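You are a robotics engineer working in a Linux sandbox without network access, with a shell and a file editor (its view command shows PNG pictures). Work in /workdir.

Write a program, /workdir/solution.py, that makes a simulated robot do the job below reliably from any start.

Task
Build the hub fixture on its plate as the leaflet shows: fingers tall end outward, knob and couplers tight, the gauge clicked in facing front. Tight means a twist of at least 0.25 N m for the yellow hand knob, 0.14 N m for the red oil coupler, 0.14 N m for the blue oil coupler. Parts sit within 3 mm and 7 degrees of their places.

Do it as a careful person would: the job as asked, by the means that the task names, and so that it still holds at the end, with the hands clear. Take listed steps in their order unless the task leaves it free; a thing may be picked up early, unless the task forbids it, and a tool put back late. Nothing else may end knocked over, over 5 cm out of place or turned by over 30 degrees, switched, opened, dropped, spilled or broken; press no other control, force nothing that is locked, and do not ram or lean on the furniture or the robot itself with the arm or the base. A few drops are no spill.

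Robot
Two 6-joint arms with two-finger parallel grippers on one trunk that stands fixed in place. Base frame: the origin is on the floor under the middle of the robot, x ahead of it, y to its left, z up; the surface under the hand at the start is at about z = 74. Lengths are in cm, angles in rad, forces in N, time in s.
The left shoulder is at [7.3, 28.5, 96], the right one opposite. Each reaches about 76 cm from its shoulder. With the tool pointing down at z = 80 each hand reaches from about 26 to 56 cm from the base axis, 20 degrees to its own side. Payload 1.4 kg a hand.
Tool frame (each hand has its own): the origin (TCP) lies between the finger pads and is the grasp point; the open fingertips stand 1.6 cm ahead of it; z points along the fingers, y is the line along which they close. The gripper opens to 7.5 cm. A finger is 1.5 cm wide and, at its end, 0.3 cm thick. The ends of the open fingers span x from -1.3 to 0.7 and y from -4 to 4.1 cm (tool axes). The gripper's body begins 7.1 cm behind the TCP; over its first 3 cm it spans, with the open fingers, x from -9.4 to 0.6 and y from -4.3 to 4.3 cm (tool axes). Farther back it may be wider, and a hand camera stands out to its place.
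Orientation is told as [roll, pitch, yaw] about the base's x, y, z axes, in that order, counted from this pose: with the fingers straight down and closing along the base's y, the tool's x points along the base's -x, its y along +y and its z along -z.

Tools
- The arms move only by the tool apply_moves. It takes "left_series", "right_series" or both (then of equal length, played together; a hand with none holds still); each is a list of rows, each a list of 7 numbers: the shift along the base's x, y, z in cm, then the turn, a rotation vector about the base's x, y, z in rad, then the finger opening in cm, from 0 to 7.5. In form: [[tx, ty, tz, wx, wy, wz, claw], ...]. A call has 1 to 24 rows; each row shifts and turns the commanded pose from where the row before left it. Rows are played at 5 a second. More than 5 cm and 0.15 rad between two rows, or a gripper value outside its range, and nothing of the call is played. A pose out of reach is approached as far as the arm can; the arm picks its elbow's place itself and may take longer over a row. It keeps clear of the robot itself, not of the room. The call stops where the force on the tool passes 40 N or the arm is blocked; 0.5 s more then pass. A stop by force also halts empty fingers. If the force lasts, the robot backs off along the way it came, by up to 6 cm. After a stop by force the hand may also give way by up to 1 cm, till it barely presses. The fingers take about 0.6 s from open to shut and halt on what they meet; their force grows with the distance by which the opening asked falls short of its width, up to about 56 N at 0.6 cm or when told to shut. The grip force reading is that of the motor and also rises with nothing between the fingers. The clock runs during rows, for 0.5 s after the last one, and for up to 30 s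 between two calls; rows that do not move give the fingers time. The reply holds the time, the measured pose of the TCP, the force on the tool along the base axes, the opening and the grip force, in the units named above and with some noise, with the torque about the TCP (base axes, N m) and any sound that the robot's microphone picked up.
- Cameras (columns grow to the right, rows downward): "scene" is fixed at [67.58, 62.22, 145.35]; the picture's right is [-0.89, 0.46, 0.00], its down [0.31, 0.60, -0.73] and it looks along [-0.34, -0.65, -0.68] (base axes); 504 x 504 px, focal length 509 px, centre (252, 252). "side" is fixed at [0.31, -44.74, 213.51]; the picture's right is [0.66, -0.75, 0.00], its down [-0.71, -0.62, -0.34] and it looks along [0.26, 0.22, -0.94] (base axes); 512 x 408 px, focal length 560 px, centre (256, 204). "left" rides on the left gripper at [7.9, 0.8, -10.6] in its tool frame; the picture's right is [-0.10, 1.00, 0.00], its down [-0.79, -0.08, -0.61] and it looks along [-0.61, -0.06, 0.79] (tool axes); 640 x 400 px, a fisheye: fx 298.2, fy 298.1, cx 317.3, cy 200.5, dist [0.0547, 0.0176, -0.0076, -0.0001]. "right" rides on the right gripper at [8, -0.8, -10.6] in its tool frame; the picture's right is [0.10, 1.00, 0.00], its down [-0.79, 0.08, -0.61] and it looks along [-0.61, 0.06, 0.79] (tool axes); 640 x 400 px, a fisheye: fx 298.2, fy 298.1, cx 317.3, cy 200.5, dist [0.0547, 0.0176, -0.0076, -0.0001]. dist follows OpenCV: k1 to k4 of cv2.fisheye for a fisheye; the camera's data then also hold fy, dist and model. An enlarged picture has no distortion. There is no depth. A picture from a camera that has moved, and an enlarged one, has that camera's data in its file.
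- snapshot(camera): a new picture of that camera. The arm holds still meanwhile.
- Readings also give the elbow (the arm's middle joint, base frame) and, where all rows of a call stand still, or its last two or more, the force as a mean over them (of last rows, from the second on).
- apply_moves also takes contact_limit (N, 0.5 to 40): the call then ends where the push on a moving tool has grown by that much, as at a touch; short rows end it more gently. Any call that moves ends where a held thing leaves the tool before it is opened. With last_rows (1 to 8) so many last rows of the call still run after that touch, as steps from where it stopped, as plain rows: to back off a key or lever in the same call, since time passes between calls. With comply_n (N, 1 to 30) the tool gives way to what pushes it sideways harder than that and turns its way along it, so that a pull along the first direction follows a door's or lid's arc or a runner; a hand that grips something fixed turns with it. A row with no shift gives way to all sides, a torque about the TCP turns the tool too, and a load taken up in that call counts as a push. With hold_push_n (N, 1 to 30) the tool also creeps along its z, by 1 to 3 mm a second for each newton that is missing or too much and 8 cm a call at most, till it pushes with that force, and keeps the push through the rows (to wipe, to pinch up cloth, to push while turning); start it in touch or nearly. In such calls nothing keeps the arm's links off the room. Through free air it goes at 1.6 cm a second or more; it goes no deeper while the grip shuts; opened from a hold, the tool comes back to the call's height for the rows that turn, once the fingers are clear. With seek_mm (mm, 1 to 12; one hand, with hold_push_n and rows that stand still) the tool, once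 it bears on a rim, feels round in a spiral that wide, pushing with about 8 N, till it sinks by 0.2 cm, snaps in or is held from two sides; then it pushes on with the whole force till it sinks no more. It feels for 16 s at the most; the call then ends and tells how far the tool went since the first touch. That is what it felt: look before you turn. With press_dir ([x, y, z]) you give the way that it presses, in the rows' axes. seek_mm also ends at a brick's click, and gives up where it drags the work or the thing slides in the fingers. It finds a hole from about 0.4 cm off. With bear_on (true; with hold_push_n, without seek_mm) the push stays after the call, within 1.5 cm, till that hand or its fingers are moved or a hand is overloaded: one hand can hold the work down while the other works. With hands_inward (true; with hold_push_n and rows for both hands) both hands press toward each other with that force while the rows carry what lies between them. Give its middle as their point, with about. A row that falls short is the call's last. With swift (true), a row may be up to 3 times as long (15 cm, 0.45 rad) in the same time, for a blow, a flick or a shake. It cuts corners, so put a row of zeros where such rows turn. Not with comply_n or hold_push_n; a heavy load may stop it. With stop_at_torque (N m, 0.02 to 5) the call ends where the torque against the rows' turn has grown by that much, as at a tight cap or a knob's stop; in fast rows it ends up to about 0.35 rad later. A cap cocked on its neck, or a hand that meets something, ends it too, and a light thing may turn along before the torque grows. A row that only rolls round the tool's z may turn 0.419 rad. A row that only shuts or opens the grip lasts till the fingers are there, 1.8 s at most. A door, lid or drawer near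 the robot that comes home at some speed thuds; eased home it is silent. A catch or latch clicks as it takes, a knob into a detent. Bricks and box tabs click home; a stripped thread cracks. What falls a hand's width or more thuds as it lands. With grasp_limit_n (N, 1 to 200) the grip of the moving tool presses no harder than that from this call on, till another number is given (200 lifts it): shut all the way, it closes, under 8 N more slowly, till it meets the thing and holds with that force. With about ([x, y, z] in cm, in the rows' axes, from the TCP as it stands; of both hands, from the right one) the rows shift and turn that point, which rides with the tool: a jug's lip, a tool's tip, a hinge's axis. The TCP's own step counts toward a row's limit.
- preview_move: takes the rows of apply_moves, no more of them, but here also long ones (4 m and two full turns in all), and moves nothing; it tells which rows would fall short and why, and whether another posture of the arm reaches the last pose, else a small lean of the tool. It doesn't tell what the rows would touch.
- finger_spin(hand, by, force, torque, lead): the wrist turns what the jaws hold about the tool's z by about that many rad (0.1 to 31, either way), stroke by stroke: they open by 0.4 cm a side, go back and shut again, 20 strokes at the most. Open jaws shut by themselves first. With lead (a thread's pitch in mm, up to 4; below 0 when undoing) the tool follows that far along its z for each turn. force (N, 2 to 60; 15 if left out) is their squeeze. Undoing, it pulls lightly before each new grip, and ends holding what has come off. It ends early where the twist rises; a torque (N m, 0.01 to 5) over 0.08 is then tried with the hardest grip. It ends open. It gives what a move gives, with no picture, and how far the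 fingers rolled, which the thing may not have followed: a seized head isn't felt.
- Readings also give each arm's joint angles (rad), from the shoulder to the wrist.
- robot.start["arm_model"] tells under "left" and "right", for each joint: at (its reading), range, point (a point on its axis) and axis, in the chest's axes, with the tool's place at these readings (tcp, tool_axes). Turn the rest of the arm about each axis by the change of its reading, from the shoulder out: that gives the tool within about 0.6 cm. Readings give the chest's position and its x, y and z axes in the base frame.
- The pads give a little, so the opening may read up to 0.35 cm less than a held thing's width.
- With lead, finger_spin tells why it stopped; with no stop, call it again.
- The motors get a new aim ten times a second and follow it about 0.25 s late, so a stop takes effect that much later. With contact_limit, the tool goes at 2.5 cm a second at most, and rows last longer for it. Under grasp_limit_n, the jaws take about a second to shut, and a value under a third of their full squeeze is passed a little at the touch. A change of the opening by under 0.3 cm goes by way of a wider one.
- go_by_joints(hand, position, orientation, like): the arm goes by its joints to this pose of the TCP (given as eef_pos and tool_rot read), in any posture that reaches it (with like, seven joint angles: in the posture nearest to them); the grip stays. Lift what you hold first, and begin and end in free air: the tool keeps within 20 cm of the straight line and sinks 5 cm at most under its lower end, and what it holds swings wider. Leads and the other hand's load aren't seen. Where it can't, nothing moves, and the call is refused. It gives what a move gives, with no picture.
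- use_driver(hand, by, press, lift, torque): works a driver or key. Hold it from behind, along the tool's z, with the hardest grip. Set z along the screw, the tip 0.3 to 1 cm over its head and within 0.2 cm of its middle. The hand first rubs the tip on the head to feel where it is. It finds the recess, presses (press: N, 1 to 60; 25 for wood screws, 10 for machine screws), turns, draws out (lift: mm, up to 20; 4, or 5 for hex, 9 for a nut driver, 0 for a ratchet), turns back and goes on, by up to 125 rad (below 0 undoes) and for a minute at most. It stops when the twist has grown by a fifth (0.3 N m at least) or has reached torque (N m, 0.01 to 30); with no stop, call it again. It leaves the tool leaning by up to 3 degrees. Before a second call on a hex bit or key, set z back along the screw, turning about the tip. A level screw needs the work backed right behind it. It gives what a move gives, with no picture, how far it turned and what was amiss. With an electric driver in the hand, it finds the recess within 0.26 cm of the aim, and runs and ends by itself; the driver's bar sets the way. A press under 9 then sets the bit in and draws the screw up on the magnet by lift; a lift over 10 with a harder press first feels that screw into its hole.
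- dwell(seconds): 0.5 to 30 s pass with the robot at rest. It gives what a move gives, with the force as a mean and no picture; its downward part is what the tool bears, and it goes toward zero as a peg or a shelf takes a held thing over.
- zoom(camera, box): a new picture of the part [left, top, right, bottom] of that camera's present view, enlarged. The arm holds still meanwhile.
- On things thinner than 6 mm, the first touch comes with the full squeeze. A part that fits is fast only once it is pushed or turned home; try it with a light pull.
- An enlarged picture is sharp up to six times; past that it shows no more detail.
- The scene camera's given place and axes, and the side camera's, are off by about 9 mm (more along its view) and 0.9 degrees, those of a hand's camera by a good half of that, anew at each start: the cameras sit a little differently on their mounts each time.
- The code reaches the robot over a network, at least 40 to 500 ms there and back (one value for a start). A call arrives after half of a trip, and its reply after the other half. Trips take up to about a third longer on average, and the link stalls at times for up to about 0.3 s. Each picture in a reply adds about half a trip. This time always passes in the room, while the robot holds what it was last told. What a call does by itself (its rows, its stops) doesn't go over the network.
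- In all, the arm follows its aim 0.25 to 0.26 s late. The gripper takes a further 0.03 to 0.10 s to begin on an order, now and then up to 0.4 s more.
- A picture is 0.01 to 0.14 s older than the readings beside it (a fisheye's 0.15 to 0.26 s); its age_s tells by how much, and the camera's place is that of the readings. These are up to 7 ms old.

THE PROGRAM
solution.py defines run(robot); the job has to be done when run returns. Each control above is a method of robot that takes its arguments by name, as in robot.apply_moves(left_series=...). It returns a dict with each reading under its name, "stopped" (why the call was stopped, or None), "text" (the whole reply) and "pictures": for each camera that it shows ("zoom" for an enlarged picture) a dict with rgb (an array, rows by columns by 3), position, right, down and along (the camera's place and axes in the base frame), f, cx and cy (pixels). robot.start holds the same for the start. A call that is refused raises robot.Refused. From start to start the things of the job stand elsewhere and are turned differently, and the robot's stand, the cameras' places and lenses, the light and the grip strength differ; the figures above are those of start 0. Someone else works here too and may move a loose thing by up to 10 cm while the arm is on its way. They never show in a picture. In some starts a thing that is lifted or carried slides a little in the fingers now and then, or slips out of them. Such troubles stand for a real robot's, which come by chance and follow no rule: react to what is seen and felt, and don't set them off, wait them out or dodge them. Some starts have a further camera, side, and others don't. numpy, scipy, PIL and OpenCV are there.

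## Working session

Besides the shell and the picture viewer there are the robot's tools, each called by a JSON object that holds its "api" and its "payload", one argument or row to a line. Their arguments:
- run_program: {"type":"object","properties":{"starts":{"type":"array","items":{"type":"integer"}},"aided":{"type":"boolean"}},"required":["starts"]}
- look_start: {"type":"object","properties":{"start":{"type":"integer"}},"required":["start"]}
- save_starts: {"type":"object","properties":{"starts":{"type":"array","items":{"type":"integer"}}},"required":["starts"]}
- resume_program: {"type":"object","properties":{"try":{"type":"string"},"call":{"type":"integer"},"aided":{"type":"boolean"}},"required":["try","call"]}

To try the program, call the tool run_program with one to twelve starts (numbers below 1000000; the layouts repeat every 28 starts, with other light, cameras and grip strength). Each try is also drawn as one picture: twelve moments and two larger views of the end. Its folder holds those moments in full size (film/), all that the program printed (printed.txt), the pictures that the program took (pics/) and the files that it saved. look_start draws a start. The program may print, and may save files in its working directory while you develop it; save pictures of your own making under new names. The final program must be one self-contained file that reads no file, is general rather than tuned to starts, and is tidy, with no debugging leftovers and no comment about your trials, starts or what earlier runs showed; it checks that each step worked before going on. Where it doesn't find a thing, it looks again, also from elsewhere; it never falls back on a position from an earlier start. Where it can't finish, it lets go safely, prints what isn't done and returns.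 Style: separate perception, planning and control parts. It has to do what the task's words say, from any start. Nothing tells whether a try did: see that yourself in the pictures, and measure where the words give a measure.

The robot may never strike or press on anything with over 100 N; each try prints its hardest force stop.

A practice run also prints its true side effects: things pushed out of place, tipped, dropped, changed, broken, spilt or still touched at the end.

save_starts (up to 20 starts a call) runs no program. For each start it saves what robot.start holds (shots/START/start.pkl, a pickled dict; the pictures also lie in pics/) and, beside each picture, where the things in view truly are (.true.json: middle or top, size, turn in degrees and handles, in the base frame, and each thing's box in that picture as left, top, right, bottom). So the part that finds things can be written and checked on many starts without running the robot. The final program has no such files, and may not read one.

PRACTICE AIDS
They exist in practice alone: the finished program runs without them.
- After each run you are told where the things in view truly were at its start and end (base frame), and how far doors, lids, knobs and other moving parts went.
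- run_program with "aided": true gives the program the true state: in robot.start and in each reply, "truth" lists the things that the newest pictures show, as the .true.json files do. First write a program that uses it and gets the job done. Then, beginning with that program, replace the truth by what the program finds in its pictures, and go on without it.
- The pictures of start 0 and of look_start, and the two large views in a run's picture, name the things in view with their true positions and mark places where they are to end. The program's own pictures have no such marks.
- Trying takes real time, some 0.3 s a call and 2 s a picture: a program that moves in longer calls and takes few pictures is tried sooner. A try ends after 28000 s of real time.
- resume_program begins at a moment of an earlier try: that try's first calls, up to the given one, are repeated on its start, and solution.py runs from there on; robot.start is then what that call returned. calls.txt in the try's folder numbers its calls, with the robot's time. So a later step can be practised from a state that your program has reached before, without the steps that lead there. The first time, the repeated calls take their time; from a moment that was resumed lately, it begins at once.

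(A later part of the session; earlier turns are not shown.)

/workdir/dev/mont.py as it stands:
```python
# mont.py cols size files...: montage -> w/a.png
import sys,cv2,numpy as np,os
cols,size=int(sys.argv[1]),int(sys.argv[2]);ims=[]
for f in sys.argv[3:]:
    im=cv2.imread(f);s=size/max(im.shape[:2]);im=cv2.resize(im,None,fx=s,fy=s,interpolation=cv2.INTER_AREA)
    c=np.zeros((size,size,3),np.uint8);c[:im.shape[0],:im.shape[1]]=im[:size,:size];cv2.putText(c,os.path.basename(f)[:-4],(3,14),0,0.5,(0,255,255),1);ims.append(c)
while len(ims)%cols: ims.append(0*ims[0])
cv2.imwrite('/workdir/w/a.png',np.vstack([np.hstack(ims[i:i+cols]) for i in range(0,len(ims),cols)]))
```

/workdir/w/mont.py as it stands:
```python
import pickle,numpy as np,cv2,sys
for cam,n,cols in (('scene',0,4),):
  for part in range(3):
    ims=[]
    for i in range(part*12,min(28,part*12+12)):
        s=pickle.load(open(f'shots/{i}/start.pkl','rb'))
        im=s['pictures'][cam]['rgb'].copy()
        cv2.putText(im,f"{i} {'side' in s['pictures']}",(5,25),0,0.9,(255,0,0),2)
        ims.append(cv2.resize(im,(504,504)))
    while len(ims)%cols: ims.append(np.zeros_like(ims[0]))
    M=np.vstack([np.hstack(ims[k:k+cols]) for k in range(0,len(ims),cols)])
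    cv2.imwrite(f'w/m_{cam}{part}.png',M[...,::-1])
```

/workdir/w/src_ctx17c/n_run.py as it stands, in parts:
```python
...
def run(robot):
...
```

View /workdir/w/a.png

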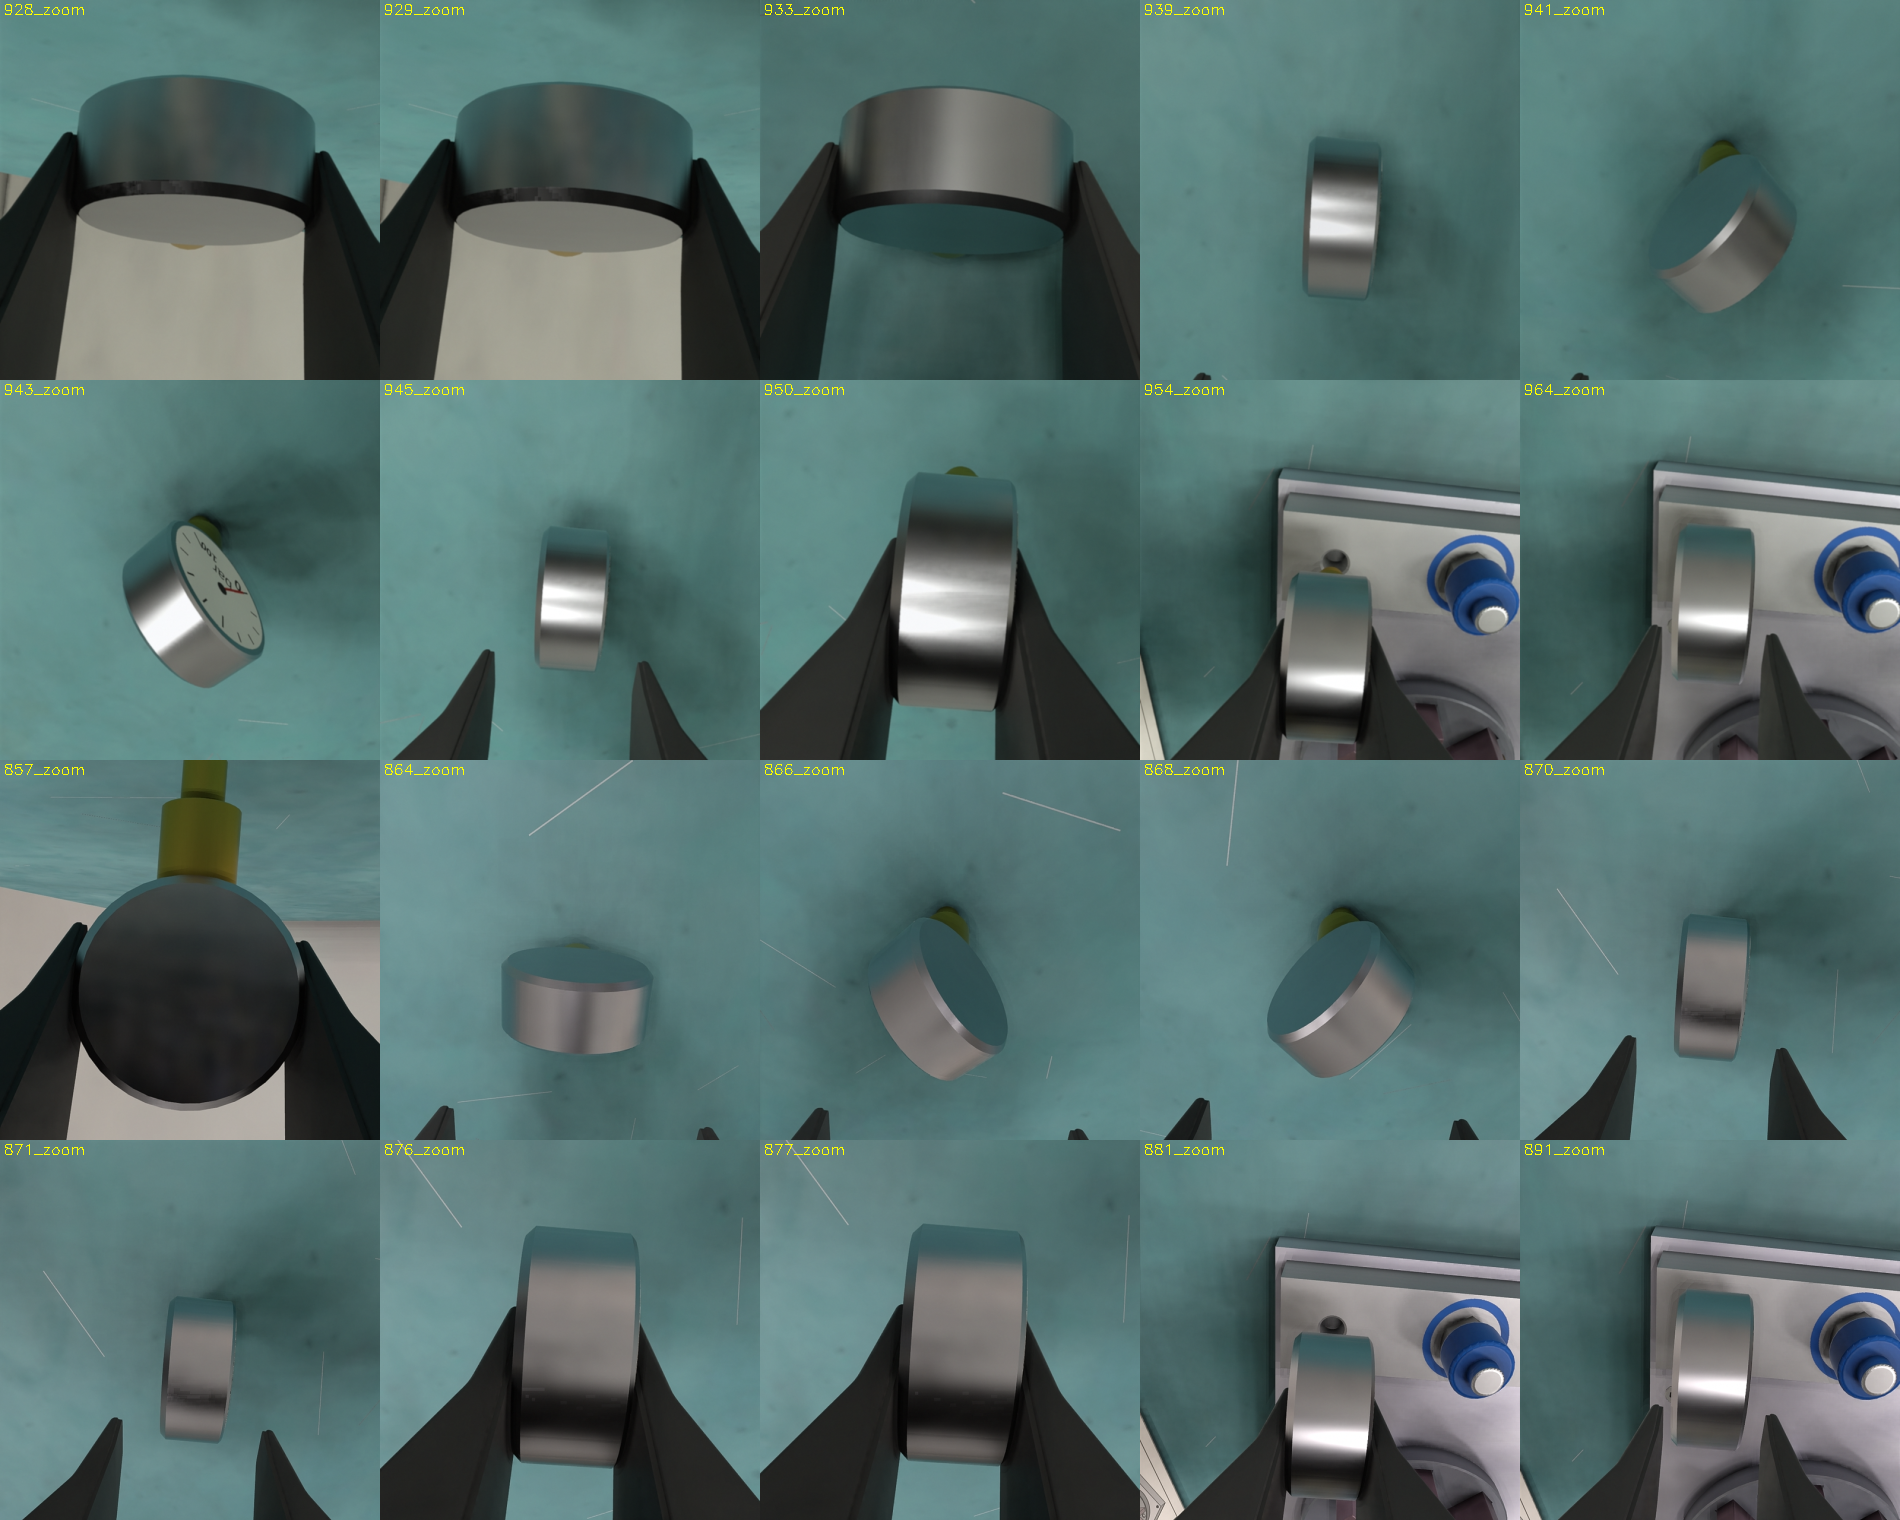

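View /workdir/runs/061_start196/film.png

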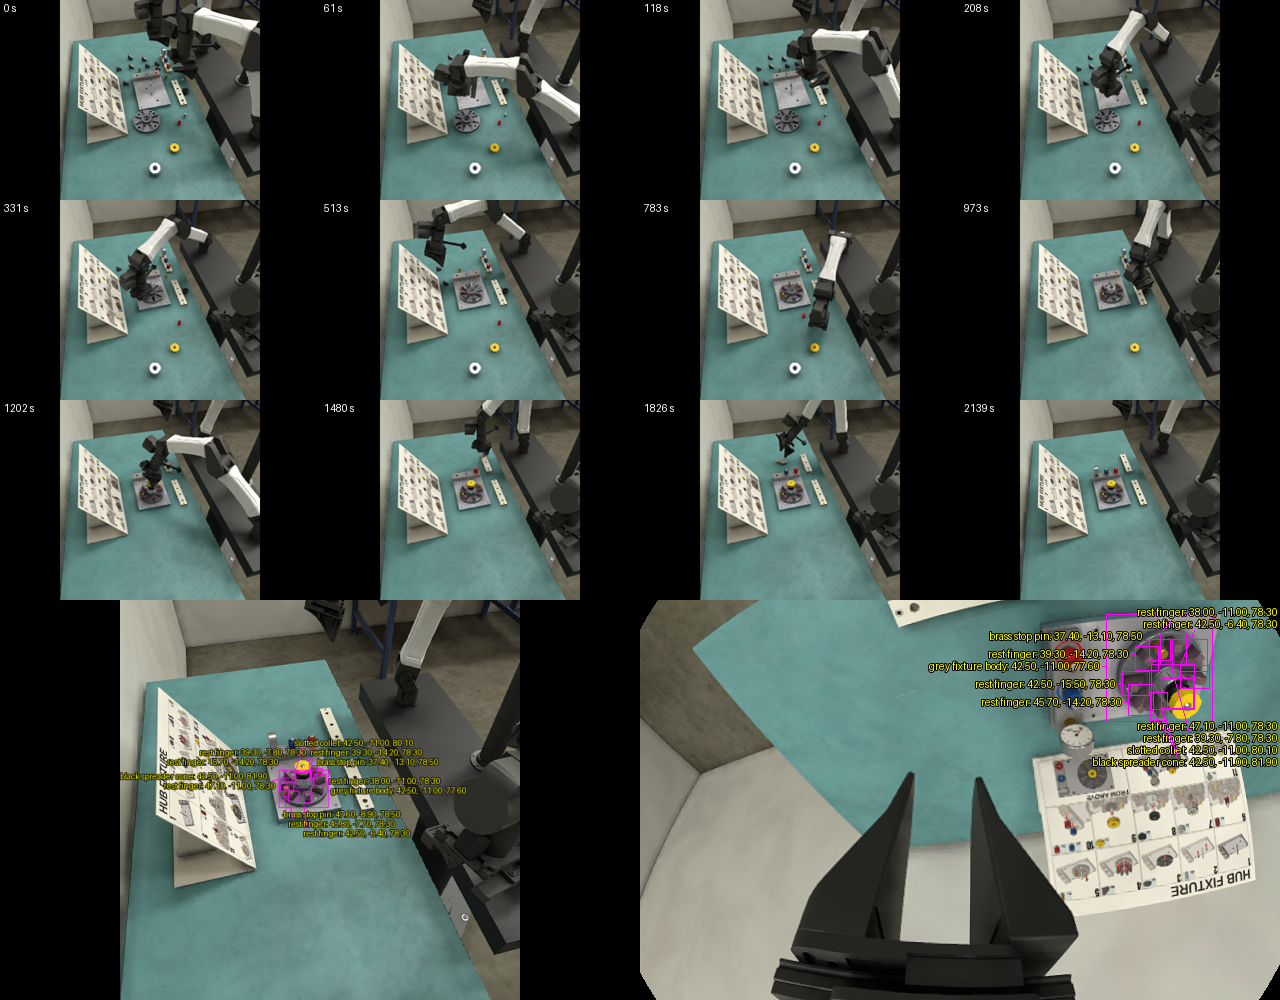

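```bash
cd /workdir && grep -v '#D' src/m_screwing.py | sed -n 1,165p; ls runs/061_start196/pics/*.png | sed 's/.*\///' | sort -n | tail -60 | tr '\n' ' '
```

```text
class Wrench:
    """Turns a part in the hand about its upright axis, stroke by stroke."""

    STEP, PULL = 7.5 * DEG, 1.4

    def __init__(self, scene, load):
        self.load, self.arm, self.tool = load, load.arm, load.tool_for(load.seat)
        self.opening, self.needed = min(OPEN, load.width + 1.7), TIGHT[load.kind]
        self.height, self.angle, self.idle = load.height, 0.0, [0.06]
        back, forth = (self._reach(scene, sign) for sign in (1, -1))
        steps = min(20, back + forth)
        steps -= steps % 6 if load.kind.period and steps >= 6 else 0
        self.last = -self.STEP * round(steps * forth / max(1, back + forth))
        self.first = self.last + self.STEP * steps

    def _joints(self, angle, height):
        return self.arm.linkage.joints(shifted(turned(self.tool, about_z(angle), self.load.seat[:3, 3]), height * UP))

    def _reach(self, scene, sign):
        """For how many steps the open hand can swing this way."""
        linkage = self.arm.linkage
        straightest = min(linkage.straightest, self._joints(0, self.height)[2] - 0.15)
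        for steps, height in itertools.product(range(1, 21), (self.height, -0.2)):
            joints, pulled = (self._joints(sign * steps * self.STEP, height + up) for up in (0, self.PULL))
            if (min(linkage.margin(joints) - 0.06, linkage.margin(pulled), joints[2] - straightest) < 0
                    or posture_room(scene, linkage, joints, self.opening, skip=[self.load.part], enough=0.1) < 0):
                return steps - 1
        return 20

    def swing(self, angle, push=0.0, free=False, **options):
        angles = np.linspace(self.angle, angle, 1 + max(1, round(abs(angle - self.angle) / self.STEP)))[1:]
        try:
            self.arm.follow([self._joints(each, self.height - push) for each in angles], free=free, **options)
        finally:
            self.angle = yaw_of(self.arm.tool @ inverse(self.tool))

    def holds(self, angle):
        """Try the thread with a light pull at this angle; gives whether it holds."""
        self.height = min(self.height, self.load.height)
        self.swing(angle, -self.PULL)
        held = self.load.height - self.height < 0.65
        self.swing(*((angle, 0.0) if held else (0.0, -self.PULL)))
        return held

    def catch(self):
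        """Start the thread; gives whether it holds."""
        self.swing(min(self.first, self.last + 75 * DEG), 0.6)
        self.swing(self.last, 0.7)
        return self.holds(self.last)

    def regrip(self):
        self.arm.lift = 0.0
        self.arm.grip(self.opening)
        self.swing(self.first, free=True)
        self.arm.grip(0)
        if not self.load.gripped:
            raise Trouble(f"the pads do not find the {self.load.kind.name}")

    @property
    def twist(self):
        """The torque that the part bears, less what the joints' friction adds to the reading."""
        return self.arm.torque - np.median(self.idle)

    def stroke(self):
        """Turn as far as the hand can; gives whether the part has begun to resist."""
        start, resists = self.angle, False
        try:
            self.swing(self.last, 0.3, stop_at_torque=self.needed + 0.1)
            resists = self.twist > self.needed
            self.idle += [] if resists else [self.arm.torque]
        except Stopped:
            resists = True
        self.height = max(0.0, self.height - PITCH * (start - self.angle) / FULL)
        return resists

    def tighten(self):
        """Go on in small steps until the twist is well over what is needed or the pads slip; gives the twist."""
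        twists = []
        if self.angle < self.last + 20 * DEG:
            self.regrip()
        for aim in np.arange(self.angle - 4 * DEG, self.last, -4 * DEG)[:10]:
            self.swing(aim)
            twists.append(self.twist)
            if len(twists) > 1 and min(twists[-2:]) > 1.4 * self.needed + 0.08:
                break
            if len(twists) > 3 and max(twists[-2:]) < 0.6 * self.needed:
                break
        return max(map(min, twists, twists[1:]), default=0.0)

    def run_home(self):
        """Screw the part down and tighten it; gives the twist that it has borne."""
        for _ in range(math.ceil(FULL * (self.height / PITCH + 4) / max(self.first - self.last, self.STEP))):
            self.regrip()
            twist = self.tighten() if self.stroke() else 0.0
            if twist > 1.25 * self.needed + 0.04:
                return twist
        raise Trouble(f"the {self.load.kind.name} does not come tight")


class Fitter(Handler):
    """Putting parts into their seats and seeing that they sit."""

    def sight_fixture(self, view, point):
        """The small motion that takes the fixture, near a point, to where this picture shows it."""
        frame, spread = pose(point), np.array([0.2, 0.2, 0.15, 0.004, 0.004, 0.005])
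        shape, others = self.scene.assembly(frame)
        fit = fit_shape(view, shape, frame, spread, reaches_for(view, point, 0.6), others)
        if fit.support < 0.55:
            guess = slide_shape(view, shape, frame, 1.0, others, level=False)[0]
            second = fit_shape(view, shape, guess, 2 * spread, reaches_for(view, point, 0.3), others, prior=frame)
            fit = second if second.support > fit.support + 0.04 else fit
        return fit.frame @ inverse(frame) if fit.support > 0.4 else np.eye(4)

    def sight_hang(self, view):
        """See how the load sits in the hand over its seat, and that it still hangs well enough to go in."""
        self.sight_load(view)
        if lean_of(inverse(self.load.goal) @ self.load.frame) > 13 * DEG:
            raise Trouble(f"the {self.load.kind.name} has swung in the hand")

    def line_up(self, hold):
        """Bring the load over its seat, and see from there how it is held and where the seat is."""
        load, rim = self.load, RIMS[self.load.kind][0]
        self.bring(hold.frame, rim + 1.3)
        view = load.arm.look(carry(hold.frame, (0, 0, rim + 1.0)), max(13, 3.5 * load.kind.radius))
        load.goal = pose(hold.site.frame[:3, 3], hold.frame[:3, :3])
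        self.sight_hang(view)
        load.seat = self.sight_fixture(view, carry(load.goal, (0, 0, rim))) @ load.goal

    def sight_touch(self, rim):
        """Look again while the load rests on a rim, where both are equally far from the camera."""
        load, point = self.load, carry(self.load.goal, (0, 0, rim))
        view = load.arm.look(point + 0.8 * UP, max(11, 3.5 * load.kind.radius))
        seat, others = self.sight_fixture(view, point) @ load.goal, self.scene.screens(view, point, [load.part])
        fit = fit_resting(view, load.kind, load.frame, seat[2, 3] + load.kind.skin[:, 2].min() + rim, others)
        load.seat = seat
        if fit.support > 0.6 and fit.count > 12:
            load.held = inverse(load.arm.tool) @ fit.frame
        elif fit.count > 40 and load.kind is not BODY:
            self.sight_hang(view)

    def stir(self, aim, radius, spin, push):
        """Rub the load round over a pose, pushing it straight down on whatever it rests on with so many newtons."""
        load, arm, shares = self.load, self.load.arm, np.linspace(0, 1, 17)[1:]
        tools = [load.tool_for(aim @ upright(size * radius * math.cos(angle), size * radius * math.sin(angle), 0,
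                                             size * spin * math.sin(1.5 * angle)), load.height)
                 for size, angle in zip(np.minimum(1, 1.3 * np.sin(math.pi * shares)), 2 * FULL * shares)]
        tools += [load.tool_for(aim, load.height - deeper) for deeper in (0.25, 0.5)]
        arm.lift = load.kind.weight - push
        try:
            arm.follow([arm.linkage.joints(tool) for tool in tools], free=False)
        finally:
            arm.lift = load.kind.weight

    def enter(self, rim, attempts, depth=0.42):
        """Come down on a rim this high above the seat, farther out with each attempt; gives whether the load passes."""
        load, arm, bias = self.load, self.load.arm, np.zeros(3)
        if load.height > rim + 2:
            arm.glide(load.tool_for(load.seat, rim + 0.7), step=0.8, free=False)
        for attempt in attempts:
            angle, radius = 2.4 * attempt, 0.06 * math.sqrt(max(0, attempt - 1))
            aim = shifted(load.seat, (radius * math.cos(angle), radius * math.sin(angle), 0))
            arm.descend(load.tool_for(shifted(aim, bias)), rim + 1.0, rim + 0.25, free=False)
            arm.glide(load.tool_for(shifted(aim, bias), rim - 0.8), step=0.4, free=False)
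            if load.height > rim + 0.6:
                return False
785_zoom.png 789_zoom.png 793_zoom.png 797_zoom.png 801_zoom.png 805_zoom.png 809_zoom.png 814_zoom.png 818_zoom.png 822_zoom.png 826_zoom.png 830_zoom.png 833_zoom.png 839_zoom.png 841_zoom.png 843_zoom.png 847_zoom.png 849_zoom.png 851_zoom.png 853_zoom.png 855_zoom.png 857_zoom.png 859_zoom.png 861_zoom.png 863_zoom.png 865_zoom.png 867_zoom.png 869_zoom.png 871_zoom.png 873_zoom.png 875_zoom.png 877_zoom.png 879_zoom.png 881_zoom.png 883_zoom.png 885_zoom.png 888_zoom.png 890_zoom.png 892_zoom.png 894_zoom.png 896_zoom.png 901_zoom.png 904_zoom.png 907_zoom.png 913_right.png 914_zoom.png 916_zoom.png 918_zoom.png 920_zoom.png 922_zoom.png 928_zoom.png 929_zoom.png 933_zoom.png 939_zoom.png 941_zoom.png 943_zoom.png 945_zoom.png 950_zoom.png 954_zoom.png 964_zoom.png 
```

```bash
cd /workdir && python - <<'E'
import glob,os,subprocess
p=sorted(glob.glob(f'runs/061_start196/pics/*.png'),key=lambda f:int(os.path.basename(f).split('_')[0]))
subprocess.run(['python','dev/mont.py','8','240',*p[-50:-10]])
E
```

```text
(no output)
```

View /workdir/w/a.png

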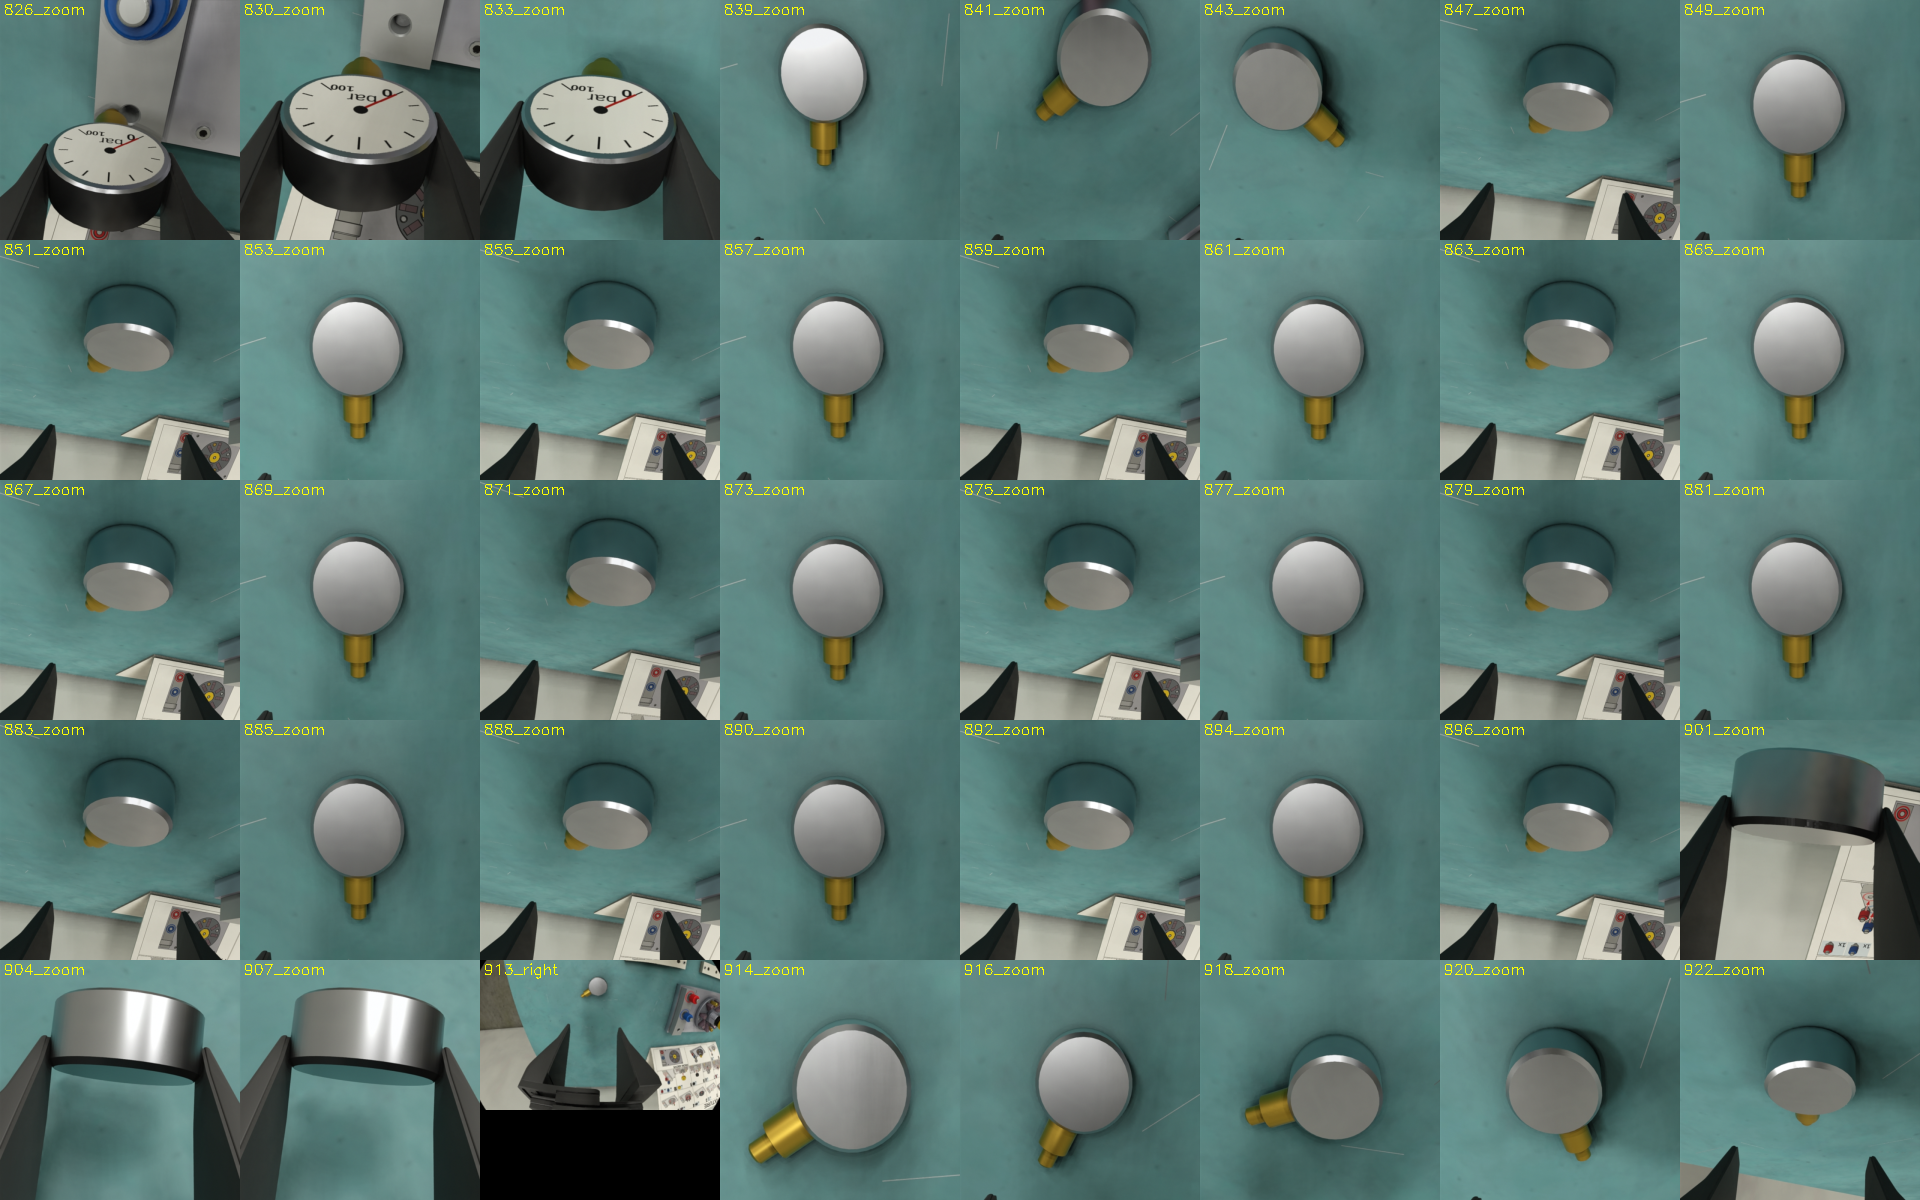

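```bash
cd /workdir && python - <<'E'
import glob,os,subprocess
p=sorted(glob.glob(f'runs/061_start196/pics/*.png'),key=lambda f:int(os.path.basename(f).split('_')[0]))
q=sorted(glob.glob(f'runs/061_start202/pics/*.png'),key=lambda f:int(os.path.basename(f).split('_')[0]))
subprocess.run(['python','dev/mont.py','8','240',*p[-65:-49],*q[-42:-10]])
E
grep -v '#D' src/m_screwing.py | sed -n 165,300p
```

```text
                return False
            bias -= 0.5 * (load.frame - aim)[:3, 3] * (1, 1, 0)
            if load.height > rim - depth:
                self.stir(aim, 0.3 + 0.1 * (attempt % 4), 2.5 * DEG * (load.kind.period > 1), 1.8)
            if load.height < rim - depth:
                return True
            if load.kind not in TIGHT:
                self.sight_touch(rim)
        return False

    def bottom_out(self):
        """Push the load down lightly, wiggling it if it sticks; gives whether it has reached the seat."""
        load = self.load
        load.arm.glide(load.tool_for(load.seat, -0.7), step=0.4, free=False)
        for push in (2, 3.5, 5):
            if load.height > 0.3 and np.linalg.norm(load.offset[:2]) < 0.65:
                self.stir(load.seat, 0.3, 1.5 * DEG, push)
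        return load.height < 0.45

    def click_in(self):
        """Press the load home until it is heard to latch, and try it with a light pull."""
        load, arm = self.load, self.load.arm
        for push in (6, 8.5, 11, 14):
            with contextlib.suppress(Stopped):
                self.stir(load.seat, 0.0 if arm.sounds else 0.15, 0.0, push)
            if arm.sounds:
                break
        home = load.height
        for arm.lift in (0.0, load.kind.weight + 4):
            arm.glide(load.tool_for(load.seat), free=False)
        arm.lift = load.kind.weight
        return load.height < home + 0.03 * push + 0.5

    def insert(self, hold):
        """Lower the load into its seat and let go of it.

        The spring is let go a little higher, since fingertips that open in the body's recess would wedge there.
        """
        load = self.load
        for round_ in range(3):
            self.line_up(hold)
            load.arm.sounds = 0
            if (all(self.enter(rim, range(4 * round_, 4 * round_ + 4)) for rim in RIMS[load.kind])
                    and self.bottom_out() and (load.kind is not GAUGE or self.click_in())):
                if load.kind is SPRING:
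                    load.arm.glide(load.tool_for(load.seat, BOSS_HEIGHT - RECESS_FLOOR), step=0.4, free=False)
                self.release(hold.opening, hold.site.rise)
                return self.check(load.arm, load.part, hold.site.frame)
            load.arm.rise(self.clearance(load))
        raise Misfit(f"the {load.kind.name} does not go in")

    def screw_in(self, hold):
        """Start the load on its thread and screw it down."""
        load, arm = self.load, self.load.arm
        for round_ in range(4):
            self.line_up(hold)
            for attempt in range(3 * round_, 3 * round_ + 3):
                self.enter(RIMS[load.kind][0], [attempt], 0.26)
                arm.glide(load.tool_for(load.seat), step=0.4, free=False)
                wrench = Wrench(self.scene, load)
                if wrench.catch():
                    return self.screw_down(wrench, hold.site.frame)
            arm.rise(self.clearance(load))
        raise Misfit(f"the thread of the {load.kind.name} does not catch")

    def screw_on(self):
        """Go on with a load that has been gripped on its own thread; gives whether it is such a one."""
        load, seat = self.load, self.scene.seat_below(self.load.kind, self.load.frame)
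        if load.kind not in TIGHT or seat is None or not stands(load.frame):
            return False
        load.seat = upright(*load.frame[:2, 3], seat[2, 3], yaw_of(load.frame))
        wrench = Wrench(self.scene, load)
        if not wrench.holds(0.0):
            return False
        self.screw_down(wrench, seat)
        return True

    def screw_down(self, wrench, seat):
        """Run the load home, tighten it and let go of it."""
        load = self.load
        print(f"{load.kind.name} tightened to {wrench.run_home():.2f} N m")
        load.arm.grip(wrench.opening)
        self.load = None
        load.arm.rise(HOVER)
        self.check(load.arm, load.part, seat)

    def seen_at(self, arm, part):
        """How a part that should be in its seat appears from where the arm stands: how surely, and its offset."""
        kind, others = part.kind, self.scene.outlines([part, self.scene.fixed["stand"]])
        view = arm.look(part.middle, max(12, 3 * kind.radius))
        seat = self.sight_fixture(view, part.middle) @ part.frame
        spins, spread = (np.arange(0, kind.period, 15 * DEG), 0.15) if kind is KNOB else ([0], 0.02)
        stiffness, reaches = level_stiffness(seat, 0.04, 0.3, 0.02, spread), reaches_for(view, part.middle, 0.6)
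        fit = max((fit_shape(view, kind.shape, seat @ upright(0, 0, 0, spin), stiffness, reaches, others)
                   for spin in spins), key=lambda fit: fit.support)
        shown = min(1.0, shown_share(view, kind, seat, others) / 0.75) * (fit.count > 20)
        if fit.support < 0.62 and shown > 0.7 and not self.scene.spitted(seat):
            cocked = fit_cocked(view, kind, seat, others)
            fit = cocked if cocked.support > fit.support + 0.1 else fit
        return shown * fit.support, inverse(seat) @ fit.frame

    def check(self, arm, part, seat):
        """Make sure that a part sits in its seat, from other sides too if in doubt; else it is loose or lost again."""
        scene, kind, best = self.scene, part.kind, (0.0, None)
        fast, top = kind in FASTENED, carry(seat, (0, 0, kind.height))
        part.fitted, skip = False, [part] + [scene.fixed["plate"]] * bool(scene.spitted(seat))
        part.move(seat)
        for swing in (None, 30 * DEG, -45 * DEG, 90 * DEG):
            if swing and not self.visit(arm, plan_view(scene, arm.linkage, top, 20, 55 * DEG, swing, skip=skip)):
                continue
            surety, offset = self.seen_at(arm, part)
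            if surety > 0.55 and np.linalg.norm(offset[:3, 3]) < 0.23 + 0.15 * fast and lean_of(offset) < 4 * DEG:
                part.fitted = True
                return
            best = max(best, (surety, offset), key=lambda entry: entry[0])
        if fast:
            part.fitted = True
            return print(f"the {kind.name} holds, but the pictures do not show it fully home")
        if best[0] > 0.55:
            part.move(seat @ best[1])
        if best[0] < 0.8:
            self.reconsider(arm, part)
        raise Trouble(f"the {kind.name} does not sit in its place")

    def abandon(self):
        """Give up the load; one that was lost right over its seat may well be on it or have slid into it."""
        load, part = self.load, self.load.part
        seat = self.scene.seat_below(load.kind, load.frame)
        super().abandon()
        if seat is None:
            return
        load.arm.rise(self.clearance(load))
        part.move(shifted(seat, 0.5 * RIMS[load.kind][0] * UP))
        self.scene.parts.append(part)
        with contextlib.suppress(Trouble):
            if load.kind in FASTENED:
```

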